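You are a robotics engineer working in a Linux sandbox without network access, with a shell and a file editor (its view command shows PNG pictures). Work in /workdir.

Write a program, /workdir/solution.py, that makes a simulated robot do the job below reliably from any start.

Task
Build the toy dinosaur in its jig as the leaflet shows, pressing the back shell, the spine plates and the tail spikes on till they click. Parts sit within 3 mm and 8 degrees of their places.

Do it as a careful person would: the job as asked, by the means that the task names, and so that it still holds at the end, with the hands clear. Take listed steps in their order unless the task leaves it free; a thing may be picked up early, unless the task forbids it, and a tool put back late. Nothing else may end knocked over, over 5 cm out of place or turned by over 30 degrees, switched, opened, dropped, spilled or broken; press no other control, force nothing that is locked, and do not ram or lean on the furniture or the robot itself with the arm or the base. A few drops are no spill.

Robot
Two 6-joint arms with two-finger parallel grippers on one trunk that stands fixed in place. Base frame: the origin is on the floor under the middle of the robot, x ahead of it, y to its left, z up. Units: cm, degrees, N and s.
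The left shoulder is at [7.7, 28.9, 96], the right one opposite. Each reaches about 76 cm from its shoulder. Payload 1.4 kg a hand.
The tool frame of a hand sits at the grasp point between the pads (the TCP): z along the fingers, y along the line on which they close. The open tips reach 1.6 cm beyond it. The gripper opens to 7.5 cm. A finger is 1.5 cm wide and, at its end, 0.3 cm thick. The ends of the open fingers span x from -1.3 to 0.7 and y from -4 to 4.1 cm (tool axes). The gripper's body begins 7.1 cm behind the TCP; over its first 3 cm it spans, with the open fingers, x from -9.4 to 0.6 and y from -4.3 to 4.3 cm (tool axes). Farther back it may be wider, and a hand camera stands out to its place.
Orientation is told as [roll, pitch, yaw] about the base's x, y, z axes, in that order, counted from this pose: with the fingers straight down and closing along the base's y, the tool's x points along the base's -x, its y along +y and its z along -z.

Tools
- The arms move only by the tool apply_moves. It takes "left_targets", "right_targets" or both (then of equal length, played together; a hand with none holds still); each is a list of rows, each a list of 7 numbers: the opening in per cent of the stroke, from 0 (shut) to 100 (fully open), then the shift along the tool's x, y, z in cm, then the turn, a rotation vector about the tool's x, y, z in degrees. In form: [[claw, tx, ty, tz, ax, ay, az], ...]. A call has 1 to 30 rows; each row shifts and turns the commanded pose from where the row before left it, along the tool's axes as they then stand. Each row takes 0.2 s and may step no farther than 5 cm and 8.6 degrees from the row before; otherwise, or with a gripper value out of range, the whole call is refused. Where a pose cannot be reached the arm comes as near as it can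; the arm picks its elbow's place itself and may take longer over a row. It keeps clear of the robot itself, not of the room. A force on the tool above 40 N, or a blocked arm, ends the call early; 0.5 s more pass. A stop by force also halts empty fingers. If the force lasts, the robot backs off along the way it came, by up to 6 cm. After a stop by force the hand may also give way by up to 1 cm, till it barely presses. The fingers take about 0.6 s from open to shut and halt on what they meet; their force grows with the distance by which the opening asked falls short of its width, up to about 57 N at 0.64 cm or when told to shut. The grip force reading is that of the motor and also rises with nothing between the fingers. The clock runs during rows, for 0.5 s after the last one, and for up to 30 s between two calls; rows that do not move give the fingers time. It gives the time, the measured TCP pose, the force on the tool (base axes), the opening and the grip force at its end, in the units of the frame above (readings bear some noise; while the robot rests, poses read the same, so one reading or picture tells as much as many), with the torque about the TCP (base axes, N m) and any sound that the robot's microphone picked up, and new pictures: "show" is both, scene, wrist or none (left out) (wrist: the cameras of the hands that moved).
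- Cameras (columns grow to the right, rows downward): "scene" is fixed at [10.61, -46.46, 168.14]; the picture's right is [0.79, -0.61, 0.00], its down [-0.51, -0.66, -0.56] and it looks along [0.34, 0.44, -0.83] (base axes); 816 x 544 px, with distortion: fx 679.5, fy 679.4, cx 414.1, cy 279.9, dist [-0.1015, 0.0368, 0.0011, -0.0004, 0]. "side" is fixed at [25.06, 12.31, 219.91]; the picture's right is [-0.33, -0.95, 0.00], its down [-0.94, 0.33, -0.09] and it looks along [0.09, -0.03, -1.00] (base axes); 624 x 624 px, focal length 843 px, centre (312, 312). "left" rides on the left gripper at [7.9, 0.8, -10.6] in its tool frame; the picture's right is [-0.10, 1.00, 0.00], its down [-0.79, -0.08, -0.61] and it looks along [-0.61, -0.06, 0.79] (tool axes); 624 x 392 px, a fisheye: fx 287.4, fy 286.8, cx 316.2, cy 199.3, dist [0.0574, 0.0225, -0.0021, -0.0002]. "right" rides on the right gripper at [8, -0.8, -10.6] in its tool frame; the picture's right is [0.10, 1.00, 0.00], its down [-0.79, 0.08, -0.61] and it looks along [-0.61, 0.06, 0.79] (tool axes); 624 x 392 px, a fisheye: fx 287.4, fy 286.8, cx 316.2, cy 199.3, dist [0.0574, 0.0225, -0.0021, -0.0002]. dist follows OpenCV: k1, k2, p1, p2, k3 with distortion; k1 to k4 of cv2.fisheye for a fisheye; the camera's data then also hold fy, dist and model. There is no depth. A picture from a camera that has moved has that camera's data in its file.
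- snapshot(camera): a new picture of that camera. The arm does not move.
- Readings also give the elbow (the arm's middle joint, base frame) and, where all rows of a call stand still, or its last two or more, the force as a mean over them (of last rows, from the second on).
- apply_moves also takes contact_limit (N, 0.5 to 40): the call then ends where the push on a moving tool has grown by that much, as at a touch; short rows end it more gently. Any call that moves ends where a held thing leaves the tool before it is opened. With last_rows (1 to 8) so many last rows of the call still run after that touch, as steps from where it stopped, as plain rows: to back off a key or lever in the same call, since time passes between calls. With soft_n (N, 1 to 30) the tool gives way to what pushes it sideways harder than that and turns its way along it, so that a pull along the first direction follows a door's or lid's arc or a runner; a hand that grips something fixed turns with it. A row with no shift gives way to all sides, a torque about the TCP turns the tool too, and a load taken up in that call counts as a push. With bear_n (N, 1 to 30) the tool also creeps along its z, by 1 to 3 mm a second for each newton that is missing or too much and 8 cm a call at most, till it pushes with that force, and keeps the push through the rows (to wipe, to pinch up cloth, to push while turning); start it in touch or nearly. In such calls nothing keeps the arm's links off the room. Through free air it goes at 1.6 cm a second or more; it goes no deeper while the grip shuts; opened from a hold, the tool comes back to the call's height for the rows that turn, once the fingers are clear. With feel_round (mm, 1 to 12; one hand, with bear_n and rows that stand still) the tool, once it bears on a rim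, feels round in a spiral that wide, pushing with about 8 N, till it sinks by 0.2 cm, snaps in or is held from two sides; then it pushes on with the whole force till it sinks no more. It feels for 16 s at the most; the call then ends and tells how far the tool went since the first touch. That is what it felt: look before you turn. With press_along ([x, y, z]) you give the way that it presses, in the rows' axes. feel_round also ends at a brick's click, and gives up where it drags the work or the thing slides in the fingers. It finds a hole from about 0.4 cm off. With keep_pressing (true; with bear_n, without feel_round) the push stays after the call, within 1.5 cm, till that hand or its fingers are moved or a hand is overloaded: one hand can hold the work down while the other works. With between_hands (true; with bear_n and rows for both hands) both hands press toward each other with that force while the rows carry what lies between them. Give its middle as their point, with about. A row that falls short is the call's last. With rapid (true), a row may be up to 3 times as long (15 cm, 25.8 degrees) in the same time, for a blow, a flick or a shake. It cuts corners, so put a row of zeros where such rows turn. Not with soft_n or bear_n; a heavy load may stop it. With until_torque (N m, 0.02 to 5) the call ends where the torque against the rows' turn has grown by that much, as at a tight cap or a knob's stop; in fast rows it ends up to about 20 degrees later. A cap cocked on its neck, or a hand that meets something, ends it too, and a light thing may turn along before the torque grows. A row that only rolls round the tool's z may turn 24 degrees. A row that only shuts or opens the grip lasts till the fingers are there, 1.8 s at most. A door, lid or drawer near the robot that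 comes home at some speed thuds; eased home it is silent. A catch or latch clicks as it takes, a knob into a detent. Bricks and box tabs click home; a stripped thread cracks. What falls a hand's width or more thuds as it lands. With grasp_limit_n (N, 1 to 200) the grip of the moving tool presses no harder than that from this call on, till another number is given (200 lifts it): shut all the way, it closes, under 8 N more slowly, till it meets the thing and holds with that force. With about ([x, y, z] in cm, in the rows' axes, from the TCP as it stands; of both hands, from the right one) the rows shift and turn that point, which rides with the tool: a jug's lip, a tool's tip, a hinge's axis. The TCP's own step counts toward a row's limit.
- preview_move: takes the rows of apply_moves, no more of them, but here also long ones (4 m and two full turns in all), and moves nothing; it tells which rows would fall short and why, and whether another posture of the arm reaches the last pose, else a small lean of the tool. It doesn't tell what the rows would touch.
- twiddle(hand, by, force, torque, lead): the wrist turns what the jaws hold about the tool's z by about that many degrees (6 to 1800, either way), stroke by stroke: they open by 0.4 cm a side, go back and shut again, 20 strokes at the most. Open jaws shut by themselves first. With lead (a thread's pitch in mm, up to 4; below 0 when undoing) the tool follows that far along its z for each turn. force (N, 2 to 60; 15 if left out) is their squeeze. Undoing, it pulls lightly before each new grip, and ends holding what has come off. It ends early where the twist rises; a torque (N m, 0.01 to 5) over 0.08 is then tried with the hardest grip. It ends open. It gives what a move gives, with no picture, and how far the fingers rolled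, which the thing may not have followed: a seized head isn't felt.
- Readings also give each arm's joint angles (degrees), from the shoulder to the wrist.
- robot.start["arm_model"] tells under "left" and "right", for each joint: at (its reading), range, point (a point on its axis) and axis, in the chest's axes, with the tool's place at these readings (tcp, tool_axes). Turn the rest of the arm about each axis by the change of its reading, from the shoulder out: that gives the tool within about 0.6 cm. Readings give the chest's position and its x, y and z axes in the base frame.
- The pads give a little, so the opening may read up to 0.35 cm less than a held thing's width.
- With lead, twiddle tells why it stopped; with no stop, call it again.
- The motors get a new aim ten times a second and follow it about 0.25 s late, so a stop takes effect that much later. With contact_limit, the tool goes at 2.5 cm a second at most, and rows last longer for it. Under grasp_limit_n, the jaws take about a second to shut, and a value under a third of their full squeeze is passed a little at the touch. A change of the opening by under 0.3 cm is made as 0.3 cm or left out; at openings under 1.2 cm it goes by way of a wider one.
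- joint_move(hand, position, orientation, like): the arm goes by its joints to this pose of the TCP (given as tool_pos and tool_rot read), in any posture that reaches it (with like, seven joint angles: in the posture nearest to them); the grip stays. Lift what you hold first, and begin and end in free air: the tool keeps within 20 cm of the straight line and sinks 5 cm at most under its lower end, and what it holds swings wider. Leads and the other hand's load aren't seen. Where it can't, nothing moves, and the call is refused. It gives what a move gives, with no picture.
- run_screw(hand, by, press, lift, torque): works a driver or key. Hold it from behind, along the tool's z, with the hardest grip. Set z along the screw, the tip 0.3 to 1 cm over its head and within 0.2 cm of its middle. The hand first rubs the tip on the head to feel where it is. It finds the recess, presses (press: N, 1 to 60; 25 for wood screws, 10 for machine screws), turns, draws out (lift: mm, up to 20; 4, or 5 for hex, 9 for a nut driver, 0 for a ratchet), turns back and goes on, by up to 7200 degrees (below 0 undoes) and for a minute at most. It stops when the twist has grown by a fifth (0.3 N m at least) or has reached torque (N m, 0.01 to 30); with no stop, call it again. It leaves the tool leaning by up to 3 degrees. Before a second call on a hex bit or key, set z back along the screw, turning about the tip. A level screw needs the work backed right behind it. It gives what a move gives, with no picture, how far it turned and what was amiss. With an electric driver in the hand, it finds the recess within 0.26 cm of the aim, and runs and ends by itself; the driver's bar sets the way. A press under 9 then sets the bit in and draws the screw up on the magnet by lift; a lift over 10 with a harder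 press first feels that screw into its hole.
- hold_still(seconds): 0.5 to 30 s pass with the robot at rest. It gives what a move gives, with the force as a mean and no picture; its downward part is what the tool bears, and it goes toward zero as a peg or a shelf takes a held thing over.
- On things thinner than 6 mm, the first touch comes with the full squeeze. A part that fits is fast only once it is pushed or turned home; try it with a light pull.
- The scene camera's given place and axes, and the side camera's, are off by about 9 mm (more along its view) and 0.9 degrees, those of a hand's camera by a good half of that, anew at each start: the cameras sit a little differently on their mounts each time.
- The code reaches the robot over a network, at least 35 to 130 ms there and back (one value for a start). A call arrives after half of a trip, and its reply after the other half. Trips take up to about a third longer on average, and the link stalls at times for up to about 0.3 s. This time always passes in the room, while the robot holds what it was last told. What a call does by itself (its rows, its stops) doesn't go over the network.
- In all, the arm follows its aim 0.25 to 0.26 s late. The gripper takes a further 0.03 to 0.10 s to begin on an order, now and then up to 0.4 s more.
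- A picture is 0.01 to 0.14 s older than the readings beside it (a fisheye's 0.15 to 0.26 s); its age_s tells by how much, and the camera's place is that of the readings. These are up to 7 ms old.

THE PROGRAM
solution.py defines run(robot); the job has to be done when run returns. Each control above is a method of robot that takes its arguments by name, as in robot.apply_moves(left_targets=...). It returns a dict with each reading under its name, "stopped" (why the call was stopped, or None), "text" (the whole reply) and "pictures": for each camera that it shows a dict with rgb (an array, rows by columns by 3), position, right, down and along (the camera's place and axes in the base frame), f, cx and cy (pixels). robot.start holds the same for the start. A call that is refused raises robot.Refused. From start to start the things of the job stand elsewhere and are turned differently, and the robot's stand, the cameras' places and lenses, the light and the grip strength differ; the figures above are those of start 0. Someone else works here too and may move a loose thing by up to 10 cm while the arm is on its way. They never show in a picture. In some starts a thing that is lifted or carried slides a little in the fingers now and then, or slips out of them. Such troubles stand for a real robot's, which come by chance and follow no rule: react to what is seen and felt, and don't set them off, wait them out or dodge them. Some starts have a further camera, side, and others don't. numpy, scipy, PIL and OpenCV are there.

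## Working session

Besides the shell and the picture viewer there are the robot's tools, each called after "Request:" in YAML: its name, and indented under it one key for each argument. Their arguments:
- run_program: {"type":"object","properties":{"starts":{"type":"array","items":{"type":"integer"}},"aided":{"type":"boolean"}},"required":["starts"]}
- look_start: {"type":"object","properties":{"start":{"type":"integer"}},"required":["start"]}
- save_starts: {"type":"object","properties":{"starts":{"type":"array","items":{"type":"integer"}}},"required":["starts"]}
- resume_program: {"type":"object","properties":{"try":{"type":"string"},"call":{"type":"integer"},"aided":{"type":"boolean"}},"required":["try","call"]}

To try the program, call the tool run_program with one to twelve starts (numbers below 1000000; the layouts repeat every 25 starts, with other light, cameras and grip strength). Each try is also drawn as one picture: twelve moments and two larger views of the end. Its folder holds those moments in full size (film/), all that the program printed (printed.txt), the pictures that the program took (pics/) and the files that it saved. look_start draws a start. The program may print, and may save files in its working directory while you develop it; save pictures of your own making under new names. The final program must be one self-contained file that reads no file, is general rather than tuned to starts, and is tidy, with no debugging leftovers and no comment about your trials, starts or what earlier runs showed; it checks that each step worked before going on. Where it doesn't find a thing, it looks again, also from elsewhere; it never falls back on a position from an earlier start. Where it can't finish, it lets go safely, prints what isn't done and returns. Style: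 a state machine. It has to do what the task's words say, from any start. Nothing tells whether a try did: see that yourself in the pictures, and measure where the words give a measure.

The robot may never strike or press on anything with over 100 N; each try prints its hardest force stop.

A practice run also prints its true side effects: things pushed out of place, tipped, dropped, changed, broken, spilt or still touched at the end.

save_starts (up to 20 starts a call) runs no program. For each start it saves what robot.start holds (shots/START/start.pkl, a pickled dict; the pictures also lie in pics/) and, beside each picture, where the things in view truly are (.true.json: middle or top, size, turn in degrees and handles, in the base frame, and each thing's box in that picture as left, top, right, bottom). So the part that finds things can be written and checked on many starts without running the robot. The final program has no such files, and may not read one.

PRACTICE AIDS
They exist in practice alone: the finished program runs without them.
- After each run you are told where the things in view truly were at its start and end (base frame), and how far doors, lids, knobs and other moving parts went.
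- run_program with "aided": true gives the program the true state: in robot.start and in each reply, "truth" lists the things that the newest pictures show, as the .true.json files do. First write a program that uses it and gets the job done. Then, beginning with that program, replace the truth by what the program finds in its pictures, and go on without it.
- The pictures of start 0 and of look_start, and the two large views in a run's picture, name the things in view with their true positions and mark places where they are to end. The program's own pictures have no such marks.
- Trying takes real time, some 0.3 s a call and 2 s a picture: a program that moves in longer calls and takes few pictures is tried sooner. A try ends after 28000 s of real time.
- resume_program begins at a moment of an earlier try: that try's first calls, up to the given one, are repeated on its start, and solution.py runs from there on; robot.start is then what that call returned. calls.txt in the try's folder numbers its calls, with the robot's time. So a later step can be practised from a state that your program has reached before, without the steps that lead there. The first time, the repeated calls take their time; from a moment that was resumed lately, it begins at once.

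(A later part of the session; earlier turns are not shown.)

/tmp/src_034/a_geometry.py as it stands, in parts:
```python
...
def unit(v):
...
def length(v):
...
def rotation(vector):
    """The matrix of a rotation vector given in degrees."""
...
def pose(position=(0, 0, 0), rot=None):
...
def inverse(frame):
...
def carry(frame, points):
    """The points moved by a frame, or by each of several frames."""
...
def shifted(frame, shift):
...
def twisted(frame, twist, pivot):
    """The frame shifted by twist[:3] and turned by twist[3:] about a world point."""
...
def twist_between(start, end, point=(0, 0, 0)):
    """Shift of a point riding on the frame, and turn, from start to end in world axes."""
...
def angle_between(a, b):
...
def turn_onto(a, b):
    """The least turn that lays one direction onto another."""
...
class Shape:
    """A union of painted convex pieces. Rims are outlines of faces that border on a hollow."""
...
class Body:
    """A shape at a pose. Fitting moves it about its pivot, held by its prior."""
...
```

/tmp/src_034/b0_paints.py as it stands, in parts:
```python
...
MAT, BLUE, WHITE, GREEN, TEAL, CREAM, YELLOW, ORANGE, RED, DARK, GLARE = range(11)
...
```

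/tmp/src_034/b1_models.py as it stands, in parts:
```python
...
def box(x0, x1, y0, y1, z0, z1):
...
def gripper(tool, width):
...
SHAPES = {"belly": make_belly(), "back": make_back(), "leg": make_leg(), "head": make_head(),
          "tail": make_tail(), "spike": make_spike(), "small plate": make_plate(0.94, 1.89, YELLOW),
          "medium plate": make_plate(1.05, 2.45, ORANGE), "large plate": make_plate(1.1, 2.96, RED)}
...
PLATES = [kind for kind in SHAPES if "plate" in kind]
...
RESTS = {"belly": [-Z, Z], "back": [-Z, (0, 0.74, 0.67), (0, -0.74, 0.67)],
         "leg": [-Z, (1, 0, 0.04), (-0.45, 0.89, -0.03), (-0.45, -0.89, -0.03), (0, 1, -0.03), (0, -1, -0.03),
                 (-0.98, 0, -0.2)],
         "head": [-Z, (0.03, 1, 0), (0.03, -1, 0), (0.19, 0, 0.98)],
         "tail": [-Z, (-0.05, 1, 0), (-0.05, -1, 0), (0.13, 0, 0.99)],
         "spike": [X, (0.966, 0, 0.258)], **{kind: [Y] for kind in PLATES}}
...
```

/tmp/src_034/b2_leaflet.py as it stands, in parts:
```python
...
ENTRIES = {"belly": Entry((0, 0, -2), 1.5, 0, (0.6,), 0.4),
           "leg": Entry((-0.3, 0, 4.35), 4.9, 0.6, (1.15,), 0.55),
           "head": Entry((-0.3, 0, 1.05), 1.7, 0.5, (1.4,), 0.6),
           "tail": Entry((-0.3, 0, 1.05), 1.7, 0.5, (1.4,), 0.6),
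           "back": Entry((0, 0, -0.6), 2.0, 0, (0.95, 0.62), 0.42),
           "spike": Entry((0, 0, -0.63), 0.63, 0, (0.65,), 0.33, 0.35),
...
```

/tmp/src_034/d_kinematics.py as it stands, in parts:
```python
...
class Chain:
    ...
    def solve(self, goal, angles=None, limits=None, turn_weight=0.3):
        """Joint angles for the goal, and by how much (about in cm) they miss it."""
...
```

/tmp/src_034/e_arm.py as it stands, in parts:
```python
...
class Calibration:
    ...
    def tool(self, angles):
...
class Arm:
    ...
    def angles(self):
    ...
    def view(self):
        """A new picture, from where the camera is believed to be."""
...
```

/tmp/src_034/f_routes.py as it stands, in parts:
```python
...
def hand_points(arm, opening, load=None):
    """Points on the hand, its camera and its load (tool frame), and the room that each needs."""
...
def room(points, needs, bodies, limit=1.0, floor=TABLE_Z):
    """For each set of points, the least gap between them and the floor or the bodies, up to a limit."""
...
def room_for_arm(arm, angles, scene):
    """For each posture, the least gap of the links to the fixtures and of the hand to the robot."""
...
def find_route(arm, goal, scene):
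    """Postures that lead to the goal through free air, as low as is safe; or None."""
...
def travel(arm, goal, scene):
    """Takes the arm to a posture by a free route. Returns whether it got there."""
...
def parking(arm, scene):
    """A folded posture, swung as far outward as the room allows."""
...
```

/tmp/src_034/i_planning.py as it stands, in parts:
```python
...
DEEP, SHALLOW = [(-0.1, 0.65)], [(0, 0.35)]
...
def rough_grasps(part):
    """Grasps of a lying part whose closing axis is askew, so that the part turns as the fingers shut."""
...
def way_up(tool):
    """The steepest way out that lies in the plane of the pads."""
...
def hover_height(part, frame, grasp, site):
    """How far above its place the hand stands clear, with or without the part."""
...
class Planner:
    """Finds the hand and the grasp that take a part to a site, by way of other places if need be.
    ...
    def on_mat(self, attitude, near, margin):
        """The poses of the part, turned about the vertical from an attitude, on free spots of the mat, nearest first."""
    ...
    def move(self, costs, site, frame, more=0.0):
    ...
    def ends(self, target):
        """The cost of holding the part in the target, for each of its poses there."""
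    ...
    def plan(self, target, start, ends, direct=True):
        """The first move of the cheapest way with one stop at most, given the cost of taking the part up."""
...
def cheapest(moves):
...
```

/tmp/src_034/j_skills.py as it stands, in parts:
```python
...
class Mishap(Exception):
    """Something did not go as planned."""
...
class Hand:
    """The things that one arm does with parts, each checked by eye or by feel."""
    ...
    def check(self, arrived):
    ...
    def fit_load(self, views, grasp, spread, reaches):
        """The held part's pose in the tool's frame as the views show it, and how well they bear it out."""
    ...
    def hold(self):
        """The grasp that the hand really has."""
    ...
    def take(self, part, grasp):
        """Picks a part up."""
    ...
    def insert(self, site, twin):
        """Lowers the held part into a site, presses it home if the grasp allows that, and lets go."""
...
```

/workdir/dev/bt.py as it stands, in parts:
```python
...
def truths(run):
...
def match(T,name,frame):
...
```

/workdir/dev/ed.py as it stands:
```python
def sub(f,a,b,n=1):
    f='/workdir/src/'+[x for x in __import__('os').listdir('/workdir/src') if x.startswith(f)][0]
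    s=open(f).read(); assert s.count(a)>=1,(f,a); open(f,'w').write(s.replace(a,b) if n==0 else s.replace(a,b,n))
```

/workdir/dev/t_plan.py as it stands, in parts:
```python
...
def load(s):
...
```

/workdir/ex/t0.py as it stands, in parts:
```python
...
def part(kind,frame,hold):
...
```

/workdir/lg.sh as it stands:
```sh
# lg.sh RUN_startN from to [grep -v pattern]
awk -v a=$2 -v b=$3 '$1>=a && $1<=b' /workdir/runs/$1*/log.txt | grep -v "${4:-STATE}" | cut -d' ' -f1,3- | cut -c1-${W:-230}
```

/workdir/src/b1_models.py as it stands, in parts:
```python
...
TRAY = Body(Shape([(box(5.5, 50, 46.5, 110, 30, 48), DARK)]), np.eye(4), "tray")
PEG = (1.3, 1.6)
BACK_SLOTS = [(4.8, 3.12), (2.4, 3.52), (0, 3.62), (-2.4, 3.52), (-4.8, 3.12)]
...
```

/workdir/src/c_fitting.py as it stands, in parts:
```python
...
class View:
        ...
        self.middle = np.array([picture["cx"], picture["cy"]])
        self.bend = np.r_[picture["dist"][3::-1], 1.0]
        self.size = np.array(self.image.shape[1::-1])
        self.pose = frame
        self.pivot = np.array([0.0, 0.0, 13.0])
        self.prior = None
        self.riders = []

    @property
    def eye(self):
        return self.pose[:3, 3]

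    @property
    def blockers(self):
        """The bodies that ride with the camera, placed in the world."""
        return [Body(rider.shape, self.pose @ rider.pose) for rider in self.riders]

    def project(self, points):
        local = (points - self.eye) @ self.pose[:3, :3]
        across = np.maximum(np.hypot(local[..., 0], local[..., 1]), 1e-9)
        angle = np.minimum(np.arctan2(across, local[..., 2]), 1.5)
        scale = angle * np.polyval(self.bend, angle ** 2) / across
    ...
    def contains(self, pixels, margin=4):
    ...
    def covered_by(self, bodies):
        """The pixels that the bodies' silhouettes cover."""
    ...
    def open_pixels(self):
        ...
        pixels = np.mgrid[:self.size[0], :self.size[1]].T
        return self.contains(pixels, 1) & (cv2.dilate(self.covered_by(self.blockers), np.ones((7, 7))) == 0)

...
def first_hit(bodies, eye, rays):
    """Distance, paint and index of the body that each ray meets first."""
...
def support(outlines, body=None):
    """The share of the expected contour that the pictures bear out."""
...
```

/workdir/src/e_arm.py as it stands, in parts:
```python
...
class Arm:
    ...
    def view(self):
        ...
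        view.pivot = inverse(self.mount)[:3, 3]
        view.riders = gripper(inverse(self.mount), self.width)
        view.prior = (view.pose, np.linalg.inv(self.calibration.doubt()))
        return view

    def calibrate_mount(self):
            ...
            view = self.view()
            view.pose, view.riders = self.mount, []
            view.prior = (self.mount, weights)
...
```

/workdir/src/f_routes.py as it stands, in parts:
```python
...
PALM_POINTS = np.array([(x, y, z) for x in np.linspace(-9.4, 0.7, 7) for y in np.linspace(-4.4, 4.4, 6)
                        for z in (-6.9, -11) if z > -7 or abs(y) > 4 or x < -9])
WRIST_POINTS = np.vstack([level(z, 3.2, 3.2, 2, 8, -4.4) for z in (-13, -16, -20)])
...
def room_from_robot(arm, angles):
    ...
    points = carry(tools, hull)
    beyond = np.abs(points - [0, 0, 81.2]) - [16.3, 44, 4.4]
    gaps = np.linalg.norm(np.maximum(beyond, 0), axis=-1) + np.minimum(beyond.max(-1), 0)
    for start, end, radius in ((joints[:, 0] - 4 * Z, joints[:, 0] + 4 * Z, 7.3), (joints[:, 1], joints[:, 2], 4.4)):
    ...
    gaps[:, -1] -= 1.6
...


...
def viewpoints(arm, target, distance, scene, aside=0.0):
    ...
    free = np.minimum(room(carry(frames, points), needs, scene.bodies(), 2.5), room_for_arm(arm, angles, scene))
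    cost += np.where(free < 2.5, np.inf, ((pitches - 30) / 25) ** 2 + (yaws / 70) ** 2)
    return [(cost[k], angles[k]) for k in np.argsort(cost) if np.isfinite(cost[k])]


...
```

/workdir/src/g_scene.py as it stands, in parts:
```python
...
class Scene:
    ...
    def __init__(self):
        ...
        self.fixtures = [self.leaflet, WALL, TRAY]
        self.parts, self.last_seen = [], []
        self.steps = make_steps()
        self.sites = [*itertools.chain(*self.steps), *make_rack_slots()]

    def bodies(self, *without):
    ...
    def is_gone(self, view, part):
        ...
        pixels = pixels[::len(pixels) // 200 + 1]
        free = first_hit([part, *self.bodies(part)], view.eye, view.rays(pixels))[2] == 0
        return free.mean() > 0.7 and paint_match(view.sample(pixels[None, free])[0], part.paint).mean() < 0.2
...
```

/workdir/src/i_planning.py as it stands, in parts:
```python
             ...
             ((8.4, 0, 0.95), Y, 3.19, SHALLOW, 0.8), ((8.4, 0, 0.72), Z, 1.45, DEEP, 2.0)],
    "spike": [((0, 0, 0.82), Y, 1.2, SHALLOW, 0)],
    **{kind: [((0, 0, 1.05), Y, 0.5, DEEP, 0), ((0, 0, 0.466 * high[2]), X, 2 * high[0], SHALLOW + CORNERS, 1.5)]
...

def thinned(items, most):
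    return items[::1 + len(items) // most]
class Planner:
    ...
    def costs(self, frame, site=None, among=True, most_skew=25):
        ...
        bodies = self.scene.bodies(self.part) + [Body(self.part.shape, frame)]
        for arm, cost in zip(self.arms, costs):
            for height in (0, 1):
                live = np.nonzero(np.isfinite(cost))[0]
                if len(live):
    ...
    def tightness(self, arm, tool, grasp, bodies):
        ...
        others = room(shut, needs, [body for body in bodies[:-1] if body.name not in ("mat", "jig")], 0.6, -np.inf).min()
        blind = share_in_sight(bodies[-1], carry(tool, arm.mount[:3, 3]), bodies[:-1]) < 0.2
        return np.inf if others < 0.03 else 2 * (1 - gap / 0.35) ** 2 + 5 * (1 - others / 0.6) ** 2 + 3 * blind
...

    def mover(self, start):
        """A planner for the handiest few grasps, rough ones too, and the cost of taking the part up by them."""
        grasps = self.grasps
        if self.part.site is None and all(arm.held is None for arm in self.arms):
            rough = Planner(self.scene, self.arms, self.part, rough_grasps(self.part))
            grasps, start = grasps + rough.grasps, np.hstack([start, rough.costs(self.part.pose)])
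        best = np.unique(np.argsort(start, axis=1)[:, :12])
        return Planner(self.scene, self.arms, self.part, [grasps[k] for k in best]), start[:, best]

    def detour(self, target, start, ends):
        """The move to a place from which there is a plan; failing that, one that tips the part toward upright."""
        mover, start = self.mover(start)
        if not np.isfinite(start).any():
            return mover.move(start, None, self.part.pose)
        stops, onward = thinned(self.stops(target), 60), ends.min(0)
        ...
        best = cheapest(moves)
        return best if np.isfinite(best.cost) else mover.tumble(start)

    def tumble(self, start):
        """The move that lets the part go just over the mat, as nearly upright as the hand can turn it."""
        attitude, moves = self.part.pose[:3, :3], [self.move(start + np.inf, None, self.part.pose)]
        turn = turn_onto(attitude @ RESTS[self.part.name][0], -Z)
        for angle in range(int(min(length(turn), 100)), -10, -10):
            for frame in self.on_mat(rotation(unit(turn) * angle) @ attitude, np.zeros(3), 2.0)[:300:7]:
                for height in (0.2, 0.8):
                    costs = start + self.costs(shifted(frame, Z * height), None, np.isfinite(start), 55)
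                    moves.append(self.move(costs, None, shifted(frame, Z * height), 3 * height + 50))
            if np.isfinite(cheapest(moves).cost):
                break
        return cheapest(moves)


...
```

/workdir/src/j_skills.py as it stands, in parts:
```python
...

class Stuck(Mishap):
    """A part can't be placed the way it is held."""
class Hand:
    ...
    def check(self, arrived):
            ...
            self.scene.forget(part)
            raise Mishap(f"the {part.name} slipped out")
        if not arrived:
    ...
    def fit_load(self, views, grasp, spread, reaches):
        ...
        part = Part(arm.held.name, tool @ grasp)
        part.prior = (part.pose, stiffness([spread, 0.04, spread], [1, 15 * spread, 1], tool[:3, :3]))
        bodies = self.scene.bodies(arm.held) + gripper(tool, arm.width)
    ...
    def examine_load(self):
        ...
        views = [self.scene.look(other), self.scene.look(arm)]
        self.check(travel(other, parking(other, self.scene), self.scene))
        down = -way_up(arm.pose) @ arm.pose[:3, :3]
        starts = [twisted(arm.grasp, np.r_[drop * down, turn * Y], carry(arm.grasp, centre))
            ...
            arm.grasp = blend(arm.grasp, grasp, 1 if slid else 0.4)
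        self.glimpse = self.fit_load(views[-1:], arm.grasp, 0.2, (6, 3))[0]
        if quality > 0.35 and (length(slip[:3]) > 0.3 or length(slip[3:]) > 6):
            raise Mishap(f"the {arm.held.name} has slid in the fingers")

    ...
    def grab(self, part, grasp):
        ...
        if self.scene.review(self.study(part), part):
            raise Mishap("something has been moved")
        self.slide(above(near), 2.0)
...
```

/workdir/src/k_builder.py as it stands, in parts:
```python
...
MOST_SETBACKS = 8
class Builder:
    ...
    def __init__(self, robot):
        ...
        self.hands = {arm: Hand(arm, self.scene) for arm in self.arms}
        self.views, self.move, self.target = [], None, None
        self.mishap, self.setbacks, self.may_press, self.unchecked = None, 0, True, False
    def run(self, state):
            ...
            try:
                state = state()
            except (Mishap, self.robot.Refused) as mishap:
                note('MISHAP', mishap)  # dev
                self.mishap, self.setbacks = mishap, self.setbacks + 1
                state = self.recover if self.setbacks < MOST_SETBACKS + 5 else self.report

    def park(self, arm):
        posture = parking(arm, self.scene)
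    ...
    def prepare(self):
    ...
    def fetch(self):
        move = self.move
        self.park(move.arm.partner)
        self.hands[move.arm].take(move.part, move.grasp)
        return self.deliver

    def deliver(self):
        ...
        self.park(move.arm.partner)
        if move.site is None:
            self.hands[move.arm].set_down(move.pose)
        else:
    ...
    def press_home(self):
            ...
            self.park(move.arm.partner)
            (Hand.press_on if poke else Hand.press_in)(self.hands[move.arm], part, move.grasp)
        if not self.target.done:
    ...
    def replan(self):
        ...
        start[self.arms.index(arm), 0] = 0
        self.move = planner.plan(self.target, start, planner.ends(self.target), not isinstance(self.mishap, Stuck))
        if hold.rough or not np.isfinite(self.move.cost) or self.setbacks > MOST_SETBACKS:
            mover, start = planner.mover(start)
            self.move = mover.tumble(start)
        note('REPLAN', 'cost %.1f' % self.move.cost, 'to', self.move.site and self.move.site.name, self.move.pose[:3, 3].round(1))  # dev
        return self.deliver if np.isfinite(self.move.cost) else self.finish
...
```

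```bash
cd /workdir/dev && cat > t_ex2.py <<'E'
from bt import *
class U(pickle.Unpickler):
    def persistent_load(s,k): return SHAPES[k]
C=U(open('/tmp/ex_cases.pkl','rb')).load()
def multi(hand,views):
    arm=hand.arm; centre=arm.held.shape.centre
    down = -way_up(arm.pose) @ arm.pose[:3, :3]
    starts = [twisted(arm.grasp, np.r_[drop * down, turn * Y], carry(arm.grasp, centre)) for drop in (0, 0.5) for turn in (0, -15, 15)]
    fits = [hand.fit_load(views, start, 0.5, (12, 6, 3)) for start in starts]
    grasp = max(fits, key=lambda pair: pair[1] - 0.003 * length(twist_between(arm.grasp, pair[0])[3:]))[0]
    return hand.fit_load(views, grasp, 0.5, (4, 3))
if __name__=='__main__':
  for run,n,b,arm,views,T in C:
    p=arm.held; hand=b.hands[arm]; key=ENTRIES[p.name].key; o=[run[2:3]+'_'+run[-2:],n,p.name[:3],'w%.1f'%arm.width]
    if p.name not in sys.argv[1:] and not(p.name in PLATES and 'plate' in sys.argv): continue
    m=match(T,p.name,arm.pose@arm.grasp) if p.name!='spike' else None
    if m: o.append('T(%.1f %.1f t%.0f/%d)'%(10*length(m[0][:2]),10*m[0][2],*m[2:]))
    for vs in (views,views[:1]):
        g,q=multi(hand,vs); s=twist_between(arm.grasp,g,key); o.append('| %.0f %.1f %.1f %.0f'%(100*q,10*s[0],10*s[2],s[4]))
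        m=match(T,p.name,arm.pose@g) if p.name!='spike' else None
        if m: o.append('(%.1f %.1f t%.0f)'%(10*length(m[0][:2]),10*m[0][2],m[2]))
    print(*o,flush=True)
E
timeout 570 python3 t_ex2.py plate
```

```text
2_25 872 lar w0.4 T(0.7 0.4 t1/1) | 68 0.5 0.2 2 (0.8 0.1 t1) | 77 0.5 0.2 2 (0.9 0.1 t1)
2_25 1380 med w0.4 T(0.5 -1.2 t0/1) | 68 -0.1 -1.0 -1 (0.2 -0.2 t2) | 72 0.2 -1.1 1 (0.5 -0.2 t1)
2_26 979 med w0.4 T(0.4 -0.1 t2/1) | 66 0.2 -0.2 -0 (0.2 0.0 t2) | 70 0.5 -0.2 1 (0.2 -0.2 t1)
2_26 1203 sma w0.4 T(0.5 -0.0 t1/1) | 61 -0.6 -0.0 -2 (0.6 0.1 t2) | 71 -0.5 -0.1 -1 (0.4 0.2 t1)
2_26 1260 sma w0.4 T(0.8 -0.3 t0/2) | 59 -0.5 -0.6 -5 (1.3 0.4 t5) | 46 0.2 -0.4 1 (0.8 0.2 t1)
2_26 1380 sma w0.4 T(0.7 -0.4 t1/2) | 65 -1.4 -0.0 -8 (1.2 -0.3 t7) | 59 -0.5 -0.1 -1 (0.5 -0.2 t0)
2_26 1392 sma w0.4 T(1.2 -0.3 t1/4) | 73 0.2 -0.5 2 (1.0 0.2 t2) | 76 0.2 -0.3 2 (1.2 -0.0 t1)
2_28 939 sma w0.4 T(0.3 -0.3 t1/0) | 56 0.4 -0.1 -0 (0.7 -0.4 t1) | 43 0.5 -0.0 0 (0.7 -0.5 t0)
2_28 1063 lar w0.4 T(0.9 0.4 t1/1) | 59 -0.1 -0.3 1 (1.1 0.8 t0) | 78 -0.1 -0.4 1 (1.1 0.8 t0)
2_28 1244 lar w0.4 T(0.9 -0.9 t0/1) | 58 -2.0 -6.0 -11 (0.6 4.7 t11) | 30 -5.7 -6.5 -4 (5.5 5.5 t3)
2_29 951 lar w0.4 T(0.3 0.1 t1/1) | 65 0.1 -0.3 0 (0.3 0.3 t1) | 66 -0.0 -0.3 0 (0.3 0.4 t1)
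2_29 1137 med w0.4 T(1.6 -0.0 t1/3) | 71 -0.3 -0.9 -3 (0.5 0.9 t4) | 83 -0.2 -0.7 -3 (0.7 0.7 t3)
2_29 1265 sma w0.4 T(0.6 -0.4 t1/0) | 59 -0.6 0.1 -2 (0.5 -0.3 t2) | 75 -0.4 -0.1 -2 (0.6 -0.2 t1)
2_29 1487 sma w0.4 T(0.2 -0.9 t1/2) | 59 -0.2 -1.0 -9 (2.2 -0.1 t10) | 43 0.7 -1.1 5 (0.1 0.1 t4)
2_29 1500 sma w0.4 T(0.8 -0.2 t0/8) | 80 0.3 -1.0 5 (0.9 0.7 t5) | 78 0.5 -0.8 5 (0.8 0.6 t5)
2_30 732 sma w0.4 T(1.0 -0.6 t0/1) | 66 0.3 -0.6 1 (0.8 -0.4 t2) | 78 0.7 -0.3 0 (1.3 -0.9 t1)
2_30 875 med w0.4 T(0.8 -0.8 t1/2) | 72 0.7 -1.1 -1 (1.0 -0.5 t1) | 79 0.9 -0.8 -1 (1.0 -0.9 t2)
2_30 1065 med w0.4 T(0.5 0.5 t1/1) | 64 0.2 -0.2 -0 (0.8 0.5 t1) | 80 0.4 0.1 -0 (0.8 0.1 t2)
2_30 1233 sma w0.4 T(0.2 -0.2 t2/1) | 69 0.6 -1.0 1 (1.2 0.3 t2) | 65 0.8 -1.0 1 (1.2 0.1 t2)
2_30 1285 sma w0.4 T(2.3 -2.0 t0/1) | 62 -1.8 -1.4 1 (1.2 -0.4 t2) | 71 -1.4 -1.9 3 (2.1 0.1 t3)
2_30 1451 sma w0.4 T(0.3 -1.3 t1/2) | 66 0.2 -1.4 -5 (1.8 -0.0 t6) | 67 0.4 -1.1 -5 (1.9 -0.4 t5)
2_31 818 lar w0.4 T(0.4 -1.0 t0/3) | 62 1.4 -1.4 4 (0.6 -0.2 t4) | 76 1.4 -1.3 4 (0.6 -0.4 t4)
2_31 1113 sma w0.4 T(1.3 -0.2 t1/1) | 46 0.6 -0.6 1 (0.6 -0.1 t2) | 56 0.9 -0.5 1 (0.7 -0.3 t2)
2_31 1327 med w0.4 T(0.8 -0.9 t0/1) | 68 -0.5 -0.5 -2 (0.9 -0.4 t2) | 76 -0.2 -0.5 1 (0.6 -0.4 t1)
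2_32 888 sma w0.4 T(0.9 0.3 t1/1) | 67 0.3 -0.3 1 (0.9 0.2 t2) | 62 0.5 -0.1 1 (0.8 -0.1 t1)
2_32 1176 med w0.4 T(0.8 -1.1 t1/0) | 62 0.5 -1.1 -2 (0.7 -0.3 t2) | 70 0.9 -0.8 -0 (0.5 -0.6 t1)
2_32 1412 med w0.4 T(0.4 -1.2 t1/1) | 62 0.8 -0.7 2 (1.0 -0.8 t1) | 74 1.1 -0.5 2 (1.2 -1.1 t2)
2_32 1665 med w0.4 T(1.1 -0.3 t1/0) | 66 -0.4 -0.2 -0 (0.9 0.1 t1) | 81 -0.2 -0.1 -0 (1.1 -0.2 t1)
2_32 1931 med w0.4 T(1.0 -0.4 t1/1) | 91 -0.6 0.4 -3 (0.9 -0.9 t2) | 92 -0.9 0.2 -2 (1.2 -0.8 t1)
2_32 2336 sma w0.4 T(2.0 -1.2 t0/0) | 53 0.2 -1.3 0 (1.2 -0.0 t0) | 58 2.0 -1.4 3 (2.8 -0.7 t3)
2_32 2397 med w2.0 T(1.7 0.2 t1/1) | 67 -1.6 1.2 -4 (1.0 0.1 t4) | 67 -1.5 0.9 -2 (0.7 0.3 t2)
2_33 910 sma w0.4 T(3.2 -1.2 t1/1) | 63 -3.6 0.3 -3 (0.2 -0.7 t2) | 64 -2.9 0.2 1 (0.2 -0.8 t1)
2_33 970 med w0.4 T(0.5 -0.9 t1/1) | 72 0.7 -1.0 0 (0.9 -0.4 t1) | 77 0.7 -1.0 0 (1.1 -0.5 t2)
2_33 1026 med w0.4 T(3.5 -5.0 t1/1) | 66 -4.8 -4.2 -8 (1.2 -0.1 t7) | 62 -4.8 -6.5 2 (2.2 2.3 t3)
2_33 1119 lar w2.1 T(1.4 0.5 t0/1) | 77 -2.1 1.6 -4 (0.4 0.1 t4) | 57 -2.3 0.6 -2 (0.3 1.1 t2)
2_33 1221 lar w0.4 T(2.0 -1.9 t1/0) | 62 1.8 -1.8 2 (0.7 -0.9 t3) | 77 2.2 -1.6 2 (1.3 -1.2 t3)
2_33 1365 med w0.4 T(2.2 0.1 t1/0) | 73 1.5 -1.9 -1 (0.9 0.1 t0) | 75 1.6 -1.8 -1 (1.1 -0.1 t2)
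2_33 1500 sma w0.4 T(1.1 -0.3 t1/2) | 60 1.1 -1.3 2 (0.3 -0.3 t2) | 81 1.2 -1.2 2 (0.4 -0.3 t2)
2_33 1599 sma w1.8 T(0.8 0.2 t2/2) | 57 -1.8 1.5 -5 (0.5 0.0 t4) | 67 -1.3 1.0 -2 (0.6 0.2 t0)
2_33 1770 med w1.9 T(1.3 -0.5 t2/2) | 69 -1.7 1.4 -6 (0.8 -0.6 t4) | 59 -1.2 0.6 -1 (0.6 -0.2 t1)
2_33 1853 sma w1.8 T(1.5 0.0 t2/0) | 49 -2.3 1.4 -8 (0.9 -0.2 t6) | 56 -1.7 0.9 -3 (0.8 0.1 t1)
2_33 1929 sma w1.8 T(0.0 -0.3 t1/6) | 67 1.3 -0.8 5 (0.4 -0.1 t4) | 70 1.0 -0.9 4 (0.4 0.2 t3)
2_33 2044 sma w0.4 T(0.3 -0.2 t0/1) | 71 0.2 -0.3 -2 (0.9 -0.1 t2) | 80 0.2 -0.3 -2 (0.9 -0.1 t2)
2_46 1375 med w0.4 T(1.2 0.2 t0/1) | 67 0.4 -0.9 -2 (0.6 0.5 t2) | 75 0.7 -0.7 -1 (0.7 0.2 t2)
2_46 1549 sma w0.4 T(0.9 0.1 t0/1) | 63 0.6 -0.6 0 (0.7 0.1 t0) | 78 0.7 -0.3 -0 (0.7 -0.2 t1)
2_46 1738 sma w1.8 T(0.3 -0.2 t12/13) | 80 -1.0 0.8 -5 (0.3 -0.1 t7) | 66 -1.5 -0.8 -0 (0.9 1.4 t12)
2_46 1806 sma w1.8 T(1.2 -0.3 t1/2) | 77 -1.1 0.4 -8 (1.7 -0.3 t8) | 77 -1.0 -0.1 -3 (1.2 0.2 t4)
4_35 1095 sma w0.4 T(0.7 -0.1 t1/1) | 47 -0.6 -0.3 -6 (0.9 0.2 t5) | 35 0.1 -0.2 -1 (0.8 0.1 t1)
4_37 1021 sma w0.4 T(0.5 -0.6 t0/1) | 69 -0.2 0.1 -1 (0.3 -0.6 t1) | 75 0.1 0.2 -0 (0.5 -0.8 t0)
4_42 799 sma w0.4 T(1.1 -0.5 t1/4) | 67 -0.4 -0.2 -2 (0.7 -0.1 t3) | 75 -0.4 -0.2 -1 (1.1 -0.1 t2)
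4_42 1347 sma w1.8 T(0.8 -0.7 t1/5) | 77 -1.3 -0.4 -7 (1.3 0.1 t8) | 78 -1.7 -0.3 -9 (1.4 0.2 t9)
4_42 1358 sma w1.8 T(0.6 0.1 t39/35) | 32 -0.1 0.1 1 (0.7 0.3 t38) | 56 -4.6 -6.0 3 (2.5 7.5 t37)
4_42 1403 sma w1.8 T(0.8 -0.1 t0/2) | 79 -1.5 0.3 -5 (0.5 0.2 t5) | 85 -1.5 0.2 -4 (0.3 0.3 t4)
4_42 1459 sma w0.4 T(0.7 -0.7 t0/0) | 65 -0.1 -0.8 0 (0.2 0.1 t0) | 74 0.6 -0.5 1 (0.7 -0.6 t2)
4_43 1216 sma w0.4 T(0.1 -0.4 t0/2) | 63 0.1 -0.9 -2 (0.8 0.5 t2) | 75 0.9 -1.5 6 (0.1 1.0 t6)
4_44 1243 med w0.4 T(0.5 -0.4 t0/4) | 72 0.0 0.2 1 (0.6 -0.6 t1) | 84 0.8 -0.4 7 (1.2 -0.3 t7)
4_45 710 med w0.4 T(0.8 -0.3 t0/1) | 68 -0.7 0.2 -7 (2.1 -0.5 t7) | 82 0.6 0.1 2 (1.0 -0.5 t2)
4_45 760 med w0.4 T(1.6 0.8 t0/8) | 64 -1.1 0.9 -1 (0.8 -0.1 t1) | 85 -0.3 0.1 6 (0.5 0.5 t5)
```

```bash
cd /workdir && python3 - <<'E'
import sys; sys.path.insert(0,'/workdir/dev')
from ed import sub
sub('c','''        self.riders = []

''','''        self.riders = []
        self.trust = 1.0

''')
sub('c','weight = total / (total + 0.15) * min(self.spacing, 8) / 8 / (0.45 * spread) ** 2','weight = view.trust * total / (total + 0.15) * min(self.spacing, 8) / 8 / (0.45 * spread) ** 2')
sub('c','''    return sum(o.support.sum() * o.spacing for o in chosen) / max(sum(len(o) * o.spacing for o in chosen), 20)''',
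'''    weights = np.array([o.spacing * o.view.trust for o in chosen])
    return weights @ [o.support.sum() for o in chosen] / max(weights @ [len(o) for o in chosen], 20)''')
E
cd dev; cat > t_ex3.py <<'E'
from t_ex2 import *
for tr in map(float,sys.argv[1:]):
  E=[];E0=[]
  for run,n,b,arm,views,T in C:
    p=arm.held; hand=b.hands[arm]
    if p.name not in PLATES: continue
    views[0].trust=1; views[1].trust=tr
    g,q=multi(hand,views); m=match(T,p.name,arm.pose@g); E.append((10*length(m[0][:2]),10*abs(m[0][2]),abs(m[2]-m[3]),q))
    m=match(T,p.name,arm.pose@arm.grasp); E0.append((10*length(m[0][:2]),10*abs(m[0][2]),abs(m[2]-m[3])))
  E=np.array(E); print(tr,'mean',E.mean(0).round(2),'worst xy',np.sort(E[:,0])[-4:].round(1),'z',np.sort(E[:,1])[-4:].round(1),'tilt',np.sort(E[:,2])[-7:].round(0),flush=True)
E0=np.array(E0); print('prior',E0.mean(0).round(2),np.sort(E0[:,2])[-7:].round(0))
E
(timeout 570 python3 t_ex3.py 1 0.3 & timeout 570 python3 t_ex3.py 0.1 0.03; wait)
```

```text
1.0 mean [0.83 0.39 2.18 0.65] worst xy [1.7 1.8 2.1 2.2] z [0.9 0.9 0.9 4.7] tilt [ 6.  6.  6.  6.  7.  8. 10.]
0.1 mean [0.81 0.47 1.63 0.68] worst xy [1.6 1.9 2.2 2.3] z [1.1 1.1 2.4 5.3] tilt [ 3.  4.  4.  4.  4.  4. 14.]
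0.3 mean [0.79 0.45 1.75 0.66] worst xy [1.4 1.7 1.8 2.4] z [1.  1.1 2.8 4.4] tilt [ 3.  3.  4.  4.  5.  5. 21.]
prior [0.96 0.59 1.29] [3. 4. 4. 4. 5. 8. 8.]
0.03 mean [0.9  0.5  1.45 0.69] worst xy [1.9 2.2 2.8 5.4] z [1.1 1.2 2.4 5.5] tilt [3. 3. 3. 4. 4. 4. 6.]
prior [0.96 0.59 1.29] [3. 4. 4. 4. 5. 8. 8.]
```

```bash
cd /workdir && W=230 bash lg.sh 034_start47 495 690 "STATE\|lower" | grep -v "look#[0-9]* [0-9.]* \[[^]]*\]$" | head -40; cd dev; python3 - <<'E'
from bt import *
T=truths('034_start47'); last=None
for n in sorted(T):
    h=[t for t in T[n] if t[0]=='head']
    if h and n>490 and (last is None or length(h[0][1]-last)>.5 ): last=h[0][1]; print(n,h[0][1].round(1),h[0][2:],end='; ')
E
```

```text
497  look#497 0.81 [-0.8 0.1 -0.4|0.0 0.2 -0.1] | belly 0.75 [-0.0 0.2 0.2|-0.0 -0.1 0.0] | leg 0.87 [0.0 -0.2 0.3|0.3 -0.8 -0.4]
497 PLAN head right cost 60.8 from [ -5.6 -47.9   1. ] to None [ -8.5 -29.1   0.6]  [[0.0, 0.0, -1.0], [-0.13, 0.99, 0.0], [4.83, -0.96, 1.12]]
501  look#501 0.75 [-0.7 1.2 0.9|0.2 0.3 -0.1] | head 0.77 [-0.2 0.3 -0.1|0.3 -2.4 -0.5]
510  look#510 0.82 [-0.6 -0.2 -0.3|0.0 0.2 0.1] | head 0.71 [-0.1 0.1 0.4|-1.1 1.5 0.6]
514   at grasp [0.2 -0.3 0.4|1.3 -1.4 -0.0]
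515   width 2.05 of 2.2 force 52.9
516  look#516 0.84 [-0.2 0.2 0.2|0.1 0.0 -0.0] | head 0.72 [0.4 0.2 -0.4|-1.2 0.4 0.5]
516   grasp [-0.2 0.0 1.1|3.1 -0.4 -0.4] glimpse [-0.6 0.1 1.0|0.5 -0.6 0.0]
522   held 0.66 [0.8 -0.3 -1.1|-0.1 0.6 -0.2] w 2.05
522   NO SIDE VIEW
529   down [0.2 0.7 -0.4|0.2 -0.7 -0.2]
538 found [] missing ['head']
541 found [('head', array([-10. , -32.8,   1.1]), np.float64(0.8))] missing []
541 PLAN head right cost 61.6 from [-10.  -32.8   1.1] to None [ -8.3 -29.1   1.2]  [[0.0, 0.0, -1.0], [0.0, 1.0, 0.0], [4.7, -0.98, 1.12]]
544  look#544 0.85 [-0.6 -0.5 0.2|-0.1 0.0 0.0] | head 0.79 [0.5 0.1 -0.1|-0.2 0.8 -0.1]
554  look#554 0.82 [-0.1 0.1 0.6|0.1 0.1 0.1] | head 0.69 [-0.3 -0.2 0.1|0.2 -0.5 -0.1]
557   at grasp [0.3 0.0 0.1|0.0 0.6 -0.0]
558   width 2.01 of 2.2 force 52.8
559  look#559 0.81 [-0.2 -0.2 -0.1|-0.0 0.0 -0.1] | head 0.58 [-0.1 0.1 0.0|0.1 -0.4 0.3]
559   grasp [-0.3 0.2 -0.1|0.6 -0.9 -0.4] glimpse [0.1 -0.1 -0.3|0.4 0.4 -0.1]
564   held 0.67 [0.2 -0.1 -0.3|0.2 0.5 -0.3] w 2.01
572   down [0.6 1.0 -1.0|0.4 -0.4 0.0]
581 found [] missing ['head']
584 found [('head', array([ -9.8, -32.7,   1.1]), np.float64(0.79))] missing []
584 PLAN head right cost 61.6 from [ -9.8 -32.7   1.1] to None [ -8.4 -33.    1.2]  [[0.0, 0.0, -1.0], [0.0, 1.0, 0.0], [4.7, -0.98, 1.12]]
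587  look#587 0.86 [-0.2 -0.5 0.1|-0.1 0.0 0.0] | head 0.78 [0.5 0.2 -0.1|-0.3 0.6 0.0]
598  look#598 0.84 [-0.3 0.1 0.5|0.0 0.0 0.1] | head 0.72 [-0.4 -0.3 0.1|0.4 -0.6 -0.1]
604   at grasp [0.4 0.3 -0.2|-0.2 0.4 -0.1]
605   width 2.01 of 2.2 force 53.0
606  look#606 0.82 [-0.1 0.0 0.2|0.0 -0.0 -0.0] | head 0.61 [0.2 0.2 -0.0|-0.1 -0.1 0.3]
606   grasp [-0.4 0.3 -0.6|0.1 -0.6 -0.5] glimpse [0.2 -0.1 -0.4|0.3 0.5 -0.0]
612   held 0.69 [0.2 -0.0 -0.2|0.2 0.4 -0.4] w 2.01
622   down [0.1 -0.0 -0.8|-0.6 0.2 -0.0]
631 found [] missing ['head']
634 found [('head', array([ -9.9, -36.8,   1.1]), np.float64(0.85))] missing []
634 PLAN head right cost 61.6 from [ -9.9 -36.8   1.1] to None [ -7.2 -34.3   1.3]  [[0.0, 0.0, -1.0], [0.0, 1.0, 0.0], [4.7, -0.98, 1.12]]
637  look#637 0.86 [-0.2 -0.2 0.5|0.1 0.0 -0.0] | head 0.80 [0.1 0.1 -0.2|-0.3 0.7 0.1]
647  look#647 0.79 [0.0 0.2 0.3|-0.0 -0.1 0.1] | head 0.69 [-0.1 -0.0 0.1|0.3 -0.3 -0.0]
652   at grasp [-1.0 -0.7 -0.1|-0.3 0.6 -0.0]
653   width 2.01 of 2.2 force 53.0
497 [ -5.6 -48.    0.9] (-41.0, 90); 522 [-10.5 -32.4   6.4] (41.0, 41); 538 [-10.  -32.8   1.1] (39.0, 90); 564 [-10.3 -32.2   7.1] (39.0, 42); 581 [ -9.8 -32.8   1.1] (41.0, 90); 612 [-10.5 -36.2   6.8] (41.0, 41); 631 [ -9.8 -36.8   1.1] (43.0, 90); 660 [-10.4 -36.2   6.8] (14.0, 42); 677 [-10.4 -36.8   1.1] (15.0, 90); 708 [-10.5 -32.2   6.9] (76.0, 41); 725 [ -9.6 -32.2   1.1] (78.0, 90); 754 [-10.6 -40.2   6.9] (49.0, 40); 771 [ -9.7 -40.6   1.1] (50.0, 90); 803 [-10.5 -32.    6.8] (52.0, 41); 819 [ -9.7 -32.6   1.1] (52.0, 90); 845 [-10.5 -40.4   7. ] (53.0, 41); 862 [ -9.7 -40.4   1.1] (55.0, 90); 887 [-10.4 -32.    7. ] (26.0, 41); 
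```

```bash
cd /workdir
python3 - <<'E'
import sys; sys.path.insert(0,'/workdir/dev')
from ed import sub
# F
sub('f','''                        for z in (-6.9, -11) if z > -7 or abs(y) > 4 or x < -9])''','''                        for z in (-5.5, -6.9, -11) if z == -6.9 or x < -9 or z < -7 and abs(y) > 4])''')
# C beam
sub('b1','''PEG = (1.3, 1.6)''','''BEAM = Shape([(box(-16.3, 16.3, -44, 44, 76.8, 85.6), DARK)])  # the robot's own, in its base frame
PEG = (1.3, 1.6)''')
sub('c','''        self.riders = []
        self.trust''','''        self.riders, self.screens = [], []
        self.trust''')
sub('c','''        """The bodies that ride with the camera, placed in the world."""
        return [Body(rider.shape, self.pose @ rider.pose) for rider in self.riders]''','''        """The parts of the robot that may hide things: those that ride with the camera, and others."""
        return [Body(rider.shape, self.pose @ rider.pose) for rider in self.riders] + self.screens''')
sub('c','''        return self.contains(pixels, 1) & (cv2.dilate(self.covered_by(self.blockers), np.ones((7, 7))) == 0)''',
'''        hand = self.covered_by(self.blockers[:len(self.riders)])
        return self.contains(pixels, 1) & (cv2.dilate(hand, np.ones((7, 7))) == 0)''')
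sub('e','''    @property
    def snapped(self):''','''    @property
    def beam(self):
        return Body(BEAM, self.calibration.base)

    @property
    def snapped(self):''')
sub('e','''        view.riders = gripper(inverse(self.mount), self.width)
''','''        view.riders, view.screens = gripper(inverse(self.mount), self.width), [self.beam]
''')
sub('e','''view.pose, view.riders = self.mount, []''','''view.pose, view.riders, view.screens = self.mount, [], []''')
sub('g','''first_hit([part, *self.bodies(part)], view.eye''','''first_hit([part, *self.bodies(part), *view.screens], view.eye''')
sub('i','''carry(tool, arm.mount[:3, 3]), bodies[:-1]) < 0.2''','''carry(tool, arm.mount[:3, 3]), [*bodies[:-1], arm.beam]) < 0.2''')
sub('f','''    beyond = np.abs(points - [0, 0, 81.2]) - [16.3, 44, 4.4]
''','''    beyond = np.maximum(BEAM.bounds[0] - points, points - BEAM.bounds[1])
''')
sub('f','''    cost += np.where(free < 2.5, np.inf, ((pitches - 30) / 25) ** 2 + (yaws / 70) ** 2)
''','''    eyes = carry(frames, arm.mount[:3, 3])
    hidden = first_hit([arm.beam], target, unit(eyes - target))[0] < distance
    cost += np.where((free < 2.5) | hidden, np.inf, ((pitches - 30) / 25) ** 2 + (yaws / 70) ** 2)
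''')
# E spike
sub('i','''    "spike": [((0, 0, 0.82), Y, 1.2, SHALLOW, 0)],''','''    "spike": [((0, 0, 0.82), Y, 1.2, SHALLOW, 0), ((0, 0, 0.82), Y, 1.2, [(0, 0.2)], 3.5)],''')
# B flops
sub('g','''        self.parts, self.last_seen = [], []
''','''        self.parts, self.last_seen = [], []
        self.flops = []  # (arm, pose of its tool) where something has gone wrong
''')
sub('i','''        for arm, cost in zip(self.arms, costs):
            for height in (0, 1):''','''        for arm, cost in zip(self.arms, costs):
            cost += 3 * sum(alike(tools, tool) for culprit, tool in self.scene.flops if culprit is arm) ** 2
            for height in (0, 1):''')
sub('i','''def thinned(''','''def alike(tools, tool):
    """Which of the poses are much like this one."""
    return (np.linalg.norm(tools[:, :3, 3] - tool[:3, 3], axis=1) < 1.5) & ((tools * tool)[:, :3, :3].sum((1, 2)) > 2.85)


def thinned(''')
sub('i','''    def mover(self, start):
        """A planner for the handiest few grasps, rough ones too, and the cost of taking the part up by them."""
        grasps = self.grasps
        if self.part.site is None and all(arm.held is None for arm in self.arms):
            rough = Planner(self.scene, self.arms, self.part, rough_grasps(self.part))
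            grasps, start = grasps + rough.grasps, np.hstack([start, rough.costs(self.part.pose)])
        best = np.unique(np.argsort(start, axis=1)[:, :12])
        return Planner(self.scene, self.arms, self.part, [grasps[k] for k in best]), start[:, best]

    def detour(self, target, start, ends):
        """The move to a place from which there is a plan; failing that, one that tips the part toward upright."""
        mover, start = self.mover(start)
        if not np.isfinite(start).any():
''','''    def roughened(self, start):
        """A planner that knows rough grasps too, and the cost of taking the part up by its grasps."""
        if self.part.site is not None or any(arm.held is not None for arm in self.arms):
            return self, start
        rough = Planner(self.scene, self.arms, self.part, rough_grasps(self.part))
        return (Planner(self.scene, self.arms, self.part, self.grasps + rough.grasps),
                np.hstack([start, rough.costs(self.part.pose)]))

    def handiest(self, start, bias=0):
        """A planner for the best few grasps, and the cost of taking the part up by them."""
        best = np.unique(np.argsort(start + bias, axis=1)[:, :12])
        return Planner(self.scene, self.arms, self.part, [self.grasps[k] for k in best]), start[:, best]

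    def detour(self, target, start, ends):
        """The move to a place from which there is a plan; failing that, one that tips the part toward upright."""
        rough, rough_start = self.roughened(start)
        mover, start = rough.handiest(rough_start)
        if not np.isfinite(start).any():
''')
sub('i','''else mover.tumble(start)

    def tumble(self, start):
        """The move that lets the part go just over the mat, as nearly upright as the hand can turn it."""
        attitude, moves = self.part.pose[:3, :3], [self.move(start + np.inf, None, self.part.pose)]
        turn = turn_onto(attitude @ RESTS[self.part.name][0], -Z)
        for angle in range(int(min(length(turn), 100)), -10, -10):
            for frame in self.on_mat(rotation(unit(turn) * angle) @ attitude, np.zeros(3), 2.0)[:300:7]:
                for height in (0.2, 0.8):
                    costs = start + self.costs(shifted(frame, Z * height), None, np.isfinite(start), 55)
                    moves.append(self.move(costs, None, shifted(frame, Z * height), 3 * height + 50))
            if np.isfinite(cheapest(moves).cost):
                break
        return cheapest(moves)
''','''else rough.tumble(rough_start)

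    def tumble(self, start):
        """The move that lets the part go on the mat, as nearly upright as the hand can turn it."""
        attitude, down = self.part.pose[:3, :3], RESTS[self.part.name][0]
        turn = turn_onto(attitude @ down, -Z)
        leans = np.array([angle_between(grasp.frame[:3, 2], down) for grasp in self.grasps])
        mover, start = self.handiest(start, (leans / 15) ** 2)
        best = mover.move(start + np.inf, None, self.part.pose)
        for leeway, angle in itertools.product((0.4, 1.0), range(int(min(length(turn), 100)), -7, -7)):
            for frame in self.on_mat(rotation(unit(turn) * angle) @ attitude, np.zeros(3), 2.0)[:300:7]:
                costs = start + mover.costs(shifted(frame, Z * leeway), None, np.isfinite(start), 55)
                best = cheapest([best, mover.move(costs, None, frame, 50)])
            if np.isfinite(best.cost):
                break
        return best
''')
# G replan
sub('k','''        self.move = planner.plan(self.target, start, planner.ends(self.target), not isinstance(self.mishap, Stuck))
        if hold.rough or not np.isfinite(self.move.cost) or self.setbacks > MOST_SETBACKS:
            mover, start = planner.mover(start)
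            self.move = mover.tumble(start)
''','''        ends, direct = planner.ends(self.target), not (hold.rough or isinstance(self.mishap, Stuck))
        self.move = planner.plan(self.target, start, ends, direct and self.setbacks <= MOST_SETBACKS)
        if not np.isfinite(self.move.cost):
            self.move = planner.detour(self.target, start, ends)
''')
sub('k','''                self.mishap, self.setbacks = mishap, self.setbacks + 1
''','''                self.mishap, self.setbacks = mishap, self.setbacks + 1
                if self.aim is not None and not isinstance(mishap, Upset):
                    self.scene.flops.append(self.aim)
''')
sub('k','''            try:
                state = state()''','''            try:
                self.aim = None
                state = state()''')
sub('k','''self.views, self.move, self.target = [], None, None''','''self.views, self.move, self.target, self.aim = [], None, None, None''')
sub('k','''        self.park(move.arm.partner)
        self.hands[move.arm].take(''','''        self.park(move.arm.partner)
        self.aim = move.arm, move.part.pose @ move.grasp.frame
        self.hands[move.arm].take(''')
sub('k','''        if move.site is None:
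            self.hands''','''        self.aim = move.arm, (np.eye(4) if move.site is None else move.site.pose) @ move.pose @ move.grasp.frame
        if move.site is None:
            self.hands''')
sub('k','''            (Hand.press_on if poke''','''            self.aim = move.arm, part.pose @ move.grasp.frame
            (Hand.press_on if poke''')
sub('j','''class Stuck(Mishap):''','''class Upset(Mishap):
    """A part has moved, through no fault of the plan."""


class Stuck(Mishap):''')
sub('j','raise Mishap(f"the {part.name} slipped out")','raise Upset(f"the {part.name} slipped out")')
sub('j','raise Mishap(f"the {arm.held.name} has slid in the fingers")','raise Upset(f"the {arm.held.name} has slid in the fingers")')
sub('j','raise Mishap("something has been moved")','raise Upset("something has been moved")',0)
# H examine
sub('j','''        self.check(travel(other, parking(other, self.scene), self.scene))
''','''        views[1].trust = 0.1 if arm.held.name in ("spike", *PLATES) else 1
        self.check(travel(other, parking(other, self.scene), self.scene))
''')
sub('j','for drop in (0, 0.5) for turn in (0, -15, 15)]','for drop in (0, 0.45, 0.9) for turn in (0, -12, 12)]')
sub('j','pair[1] - 0.003 * length','pair[1] - 0.006 * length')
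sub('j','''        self.glimpse = self.fit_load(views[-1:], arm.grasp''','''        views[1].trust = 1
        self.glimpse = self.fit_load(views[1:], arm.grasp''')
sub('j','[1, 15 * spread, 1]','[1, 3 + 4 * spread, 1]')
E
grep -n "mover\|handiest" dev/t_*.py | head; python3 dev/ev.py 034_start38 150 400; sed -n 1,60p dev/t_plan.py
```

```text
== 034_start38
from t_find import *
def load(s):
    lp,parts=pickle.load(open(f'scene{s}.pkl','rb')); sc=Scene(); sc.leaflet.pose=lp; sc.leaflet.shape=make_leaflet((.6,.6,0))
    sc.parts=rack_plates()
    for p in sc.parts:
        site=min((x for x in sc.sites if x.name=='rack'),key=lambda x:length(x.pose[:3,3]-p.pose[:3,3])); p.site=site; site.part=p
    sc.parts+=[Part(k,f) for k,f in parts]
    for p in sc.parts:
        if p.name=='spike':
            z=p.pose[:3,2]; x=unit(-Z+z[2]*z); p.pose=pose(p.pose[:3,3],np.c_[x,np.cross(z,x),z])
    arms=fake_arms(s)[0]; arms[0].partner,arms[1].partner=arms[1],arms[0]
    for a in arms: a.calibration.angles=parking(a,sc); a.calibration.flaws[1]*=0
    return sc,arms
def sim(s,only=None):
    sc,arms=load(s); out=[]; T=time.process_time(); moves=0
    for step in sc.steps:
        for site in step:
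            t=time.process_time(); msg=site.kind[:2]+':'; SITE=site; last=None
            for hop in range(5):
                loose=[p for p in sc.parts if p.name==site.kind and not p.fixed]
                if not loose: msg+='NONE'; break
                if only and site.kind not in only: loose[0].move_to(site.pose,site); site.done=True; msg=''; break
                w=next_move(sc,arms,loose,site)
                if not np.isfinite(w.cost): p=w.part; msg+='FAIL%s'%(p.centre.round()[:2]); p.move_to(site.pose,site); site.done=True; break
                msg+='%s%s%.0f'%('~' if w.grasp.rough else '',w.arm.side[0],w.cost); moves+=1; p=last=w.part
                p.move_to(w.pose if w.site is None else w.site.pose,w.site)
                if w.site is None: p.pose=sc.resting(p)[0]
                if w.site is site: site.done=True; break
                msg+='>'
            if not site.done: msg+=site.name+str(site.local[:3,3])
            if len(msg)>5 or msg[-1:]>'3': out.append(msg+('[%.0fs]'%(time.process_time()-t) if time.process_time()-t>8 else ''))
    print(s,'moves',moves,'%.0fs'%(time.process_time()-T),' '.join(out),flush=True)
if __name__=='__main__':
    for s in (map(int,sys.argv[1:]) if sys.argv[1:] else STARTS): sim(s)
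```

```bash
cd /workdir && python3 dev/ev.py 034_start38; grep -h "no way" runs/03[24]*/log.txt | wc -l; grep -l "no way" runs/03[24]*/log.txt; cd dev; cat > t_route.py <<'E'
from rep import *
def cases():
    for f in sorted(glob.glob('/workdir/runs/03[24]*/log.txt')):
        run=f.split('/')[3]; last=None; seen=set()
        for l in open(f):
            w=l.split()
            if len(w)>3 and w[2]=='STATE': last=(int(w[0]),w[3])
            if 'arm found no way' in l and 'MISHAP' in l and len(seen)<2:
                seen.add(last); yield run,last,int(w[0])
def state_named(run,n,name):
    class L(pickle.Unpickler):
        def persistent_load(s,p): return None if p[0]=='robot' else globals()[p[1]] if p[0]=='class' else SHAPES[p[1]] if p[0]=='shape' else p[1]
    f=open(f'/workdir/runs/{run}/states.pkl','rb')
    while True:
        s=pickle.load(f)
        if s[0]==n and name in [x for x in s[:3] if isinstance(x,str)]: return L(io.BytesIO(s[3])).load()
if __name__=='__main__':
  for run,(n,name),m in cases():
    print(run,n,name,m)
    b=state_named(run,n,name); mv=b.move; arm=mv.arm; sc=b.scene
    if name!='fetch': continue
    arm.partner.calibration.angles=parking(arm.partner,sc); arm.opening=arm.width=mv.grasp.opening
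    tool=mv.part.pose@mv.grasp.frame; goal=shifted(tool,way_up(tool)*hover_height(mv.part,mv.part.pose,mv.grasp,mv.part.site))
    q=arm.calibration.solve(goal)[0]; t=time.time(); r=find_route(arm,q,sc)
    pts,needs=hand_points(arm,arm.opening)
    print('   ',arm.side,arm.angles.round(),q.round(),goal[:3,3].round(1),'z',goal[:3,2].round(1),'gaps',[ (x.name,g) for x in sc.bodies() if (g:=room(carry(goal[None],pts),needs,[x],2)[0].round(1))<2],room_for_arm(arm,np.array([arm.angles,q]),sc).round(1),'route',None if r is None else len(r),'%.1fs'%(time.time()-t))
E
python3 t_route.py
```

```text
== 034_start38 | 51 belly r0 e-0 | 96 leg l4 <98 arm found no way> | 100 leg l4 <101 arm found no way> | 103 leg l4 <104 arm found no way> | 106 leg l4 <107 arm found no way> | 109 leg l4 <110 arm found no way> | 112 leg l4 <113 arm found no way> | 115 leg l4 <116 arm found no way> | 118 leg l4 <119 arm found no way> | 121 leg l4 <122 arm found no way>
13
runs/034_start37/log.txt
runs/034_start38/log.txt
runs/034_start42/log.txt
034_start37 1295 fetch 1299
    right [ 34.  45.  71.  50.  72. -56.] [ 31.   8. 157. -22. 100.  12.] [-14.5 -27.2   5.5] z [ 0.6  0.1 -0.8] gaps [] [5.  1.5] route 3 0.0s
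034_start37 1301 fetch 1302
    left [-30. -12. 108.  63.  90.  -0.] [ 73.  72.  46.  62. 117. -89.] [-14.4 -27.2   5.5] z [ 0.5  0.1 -0.9] gaps [] [5.  0.8] route 3 0.0s
034_start38 96 fetch 98
    left [-29. -12. 108.  63.  90.   1.] [ 19.  58.  61.  14.  81. -12.] [24.  23.2  9.1] z [ 0.6 -0.4 -0.7] gaps [('leaflet', np.float64(1.3))] [5. 5.] route None 0.7s
034_start38 100 fetch 101
    left [-30. -13. 108.  62.  90.  -0.] [ 19.  58.  61.  14.  81. -12.] [24.  23.2  9.1] z [ 0.6 -0.4 -0.7] gaps [('leaflet', np.float64(1.3))] [5. 5.] route None 0.7s
034_start42 694 deliver 699
```

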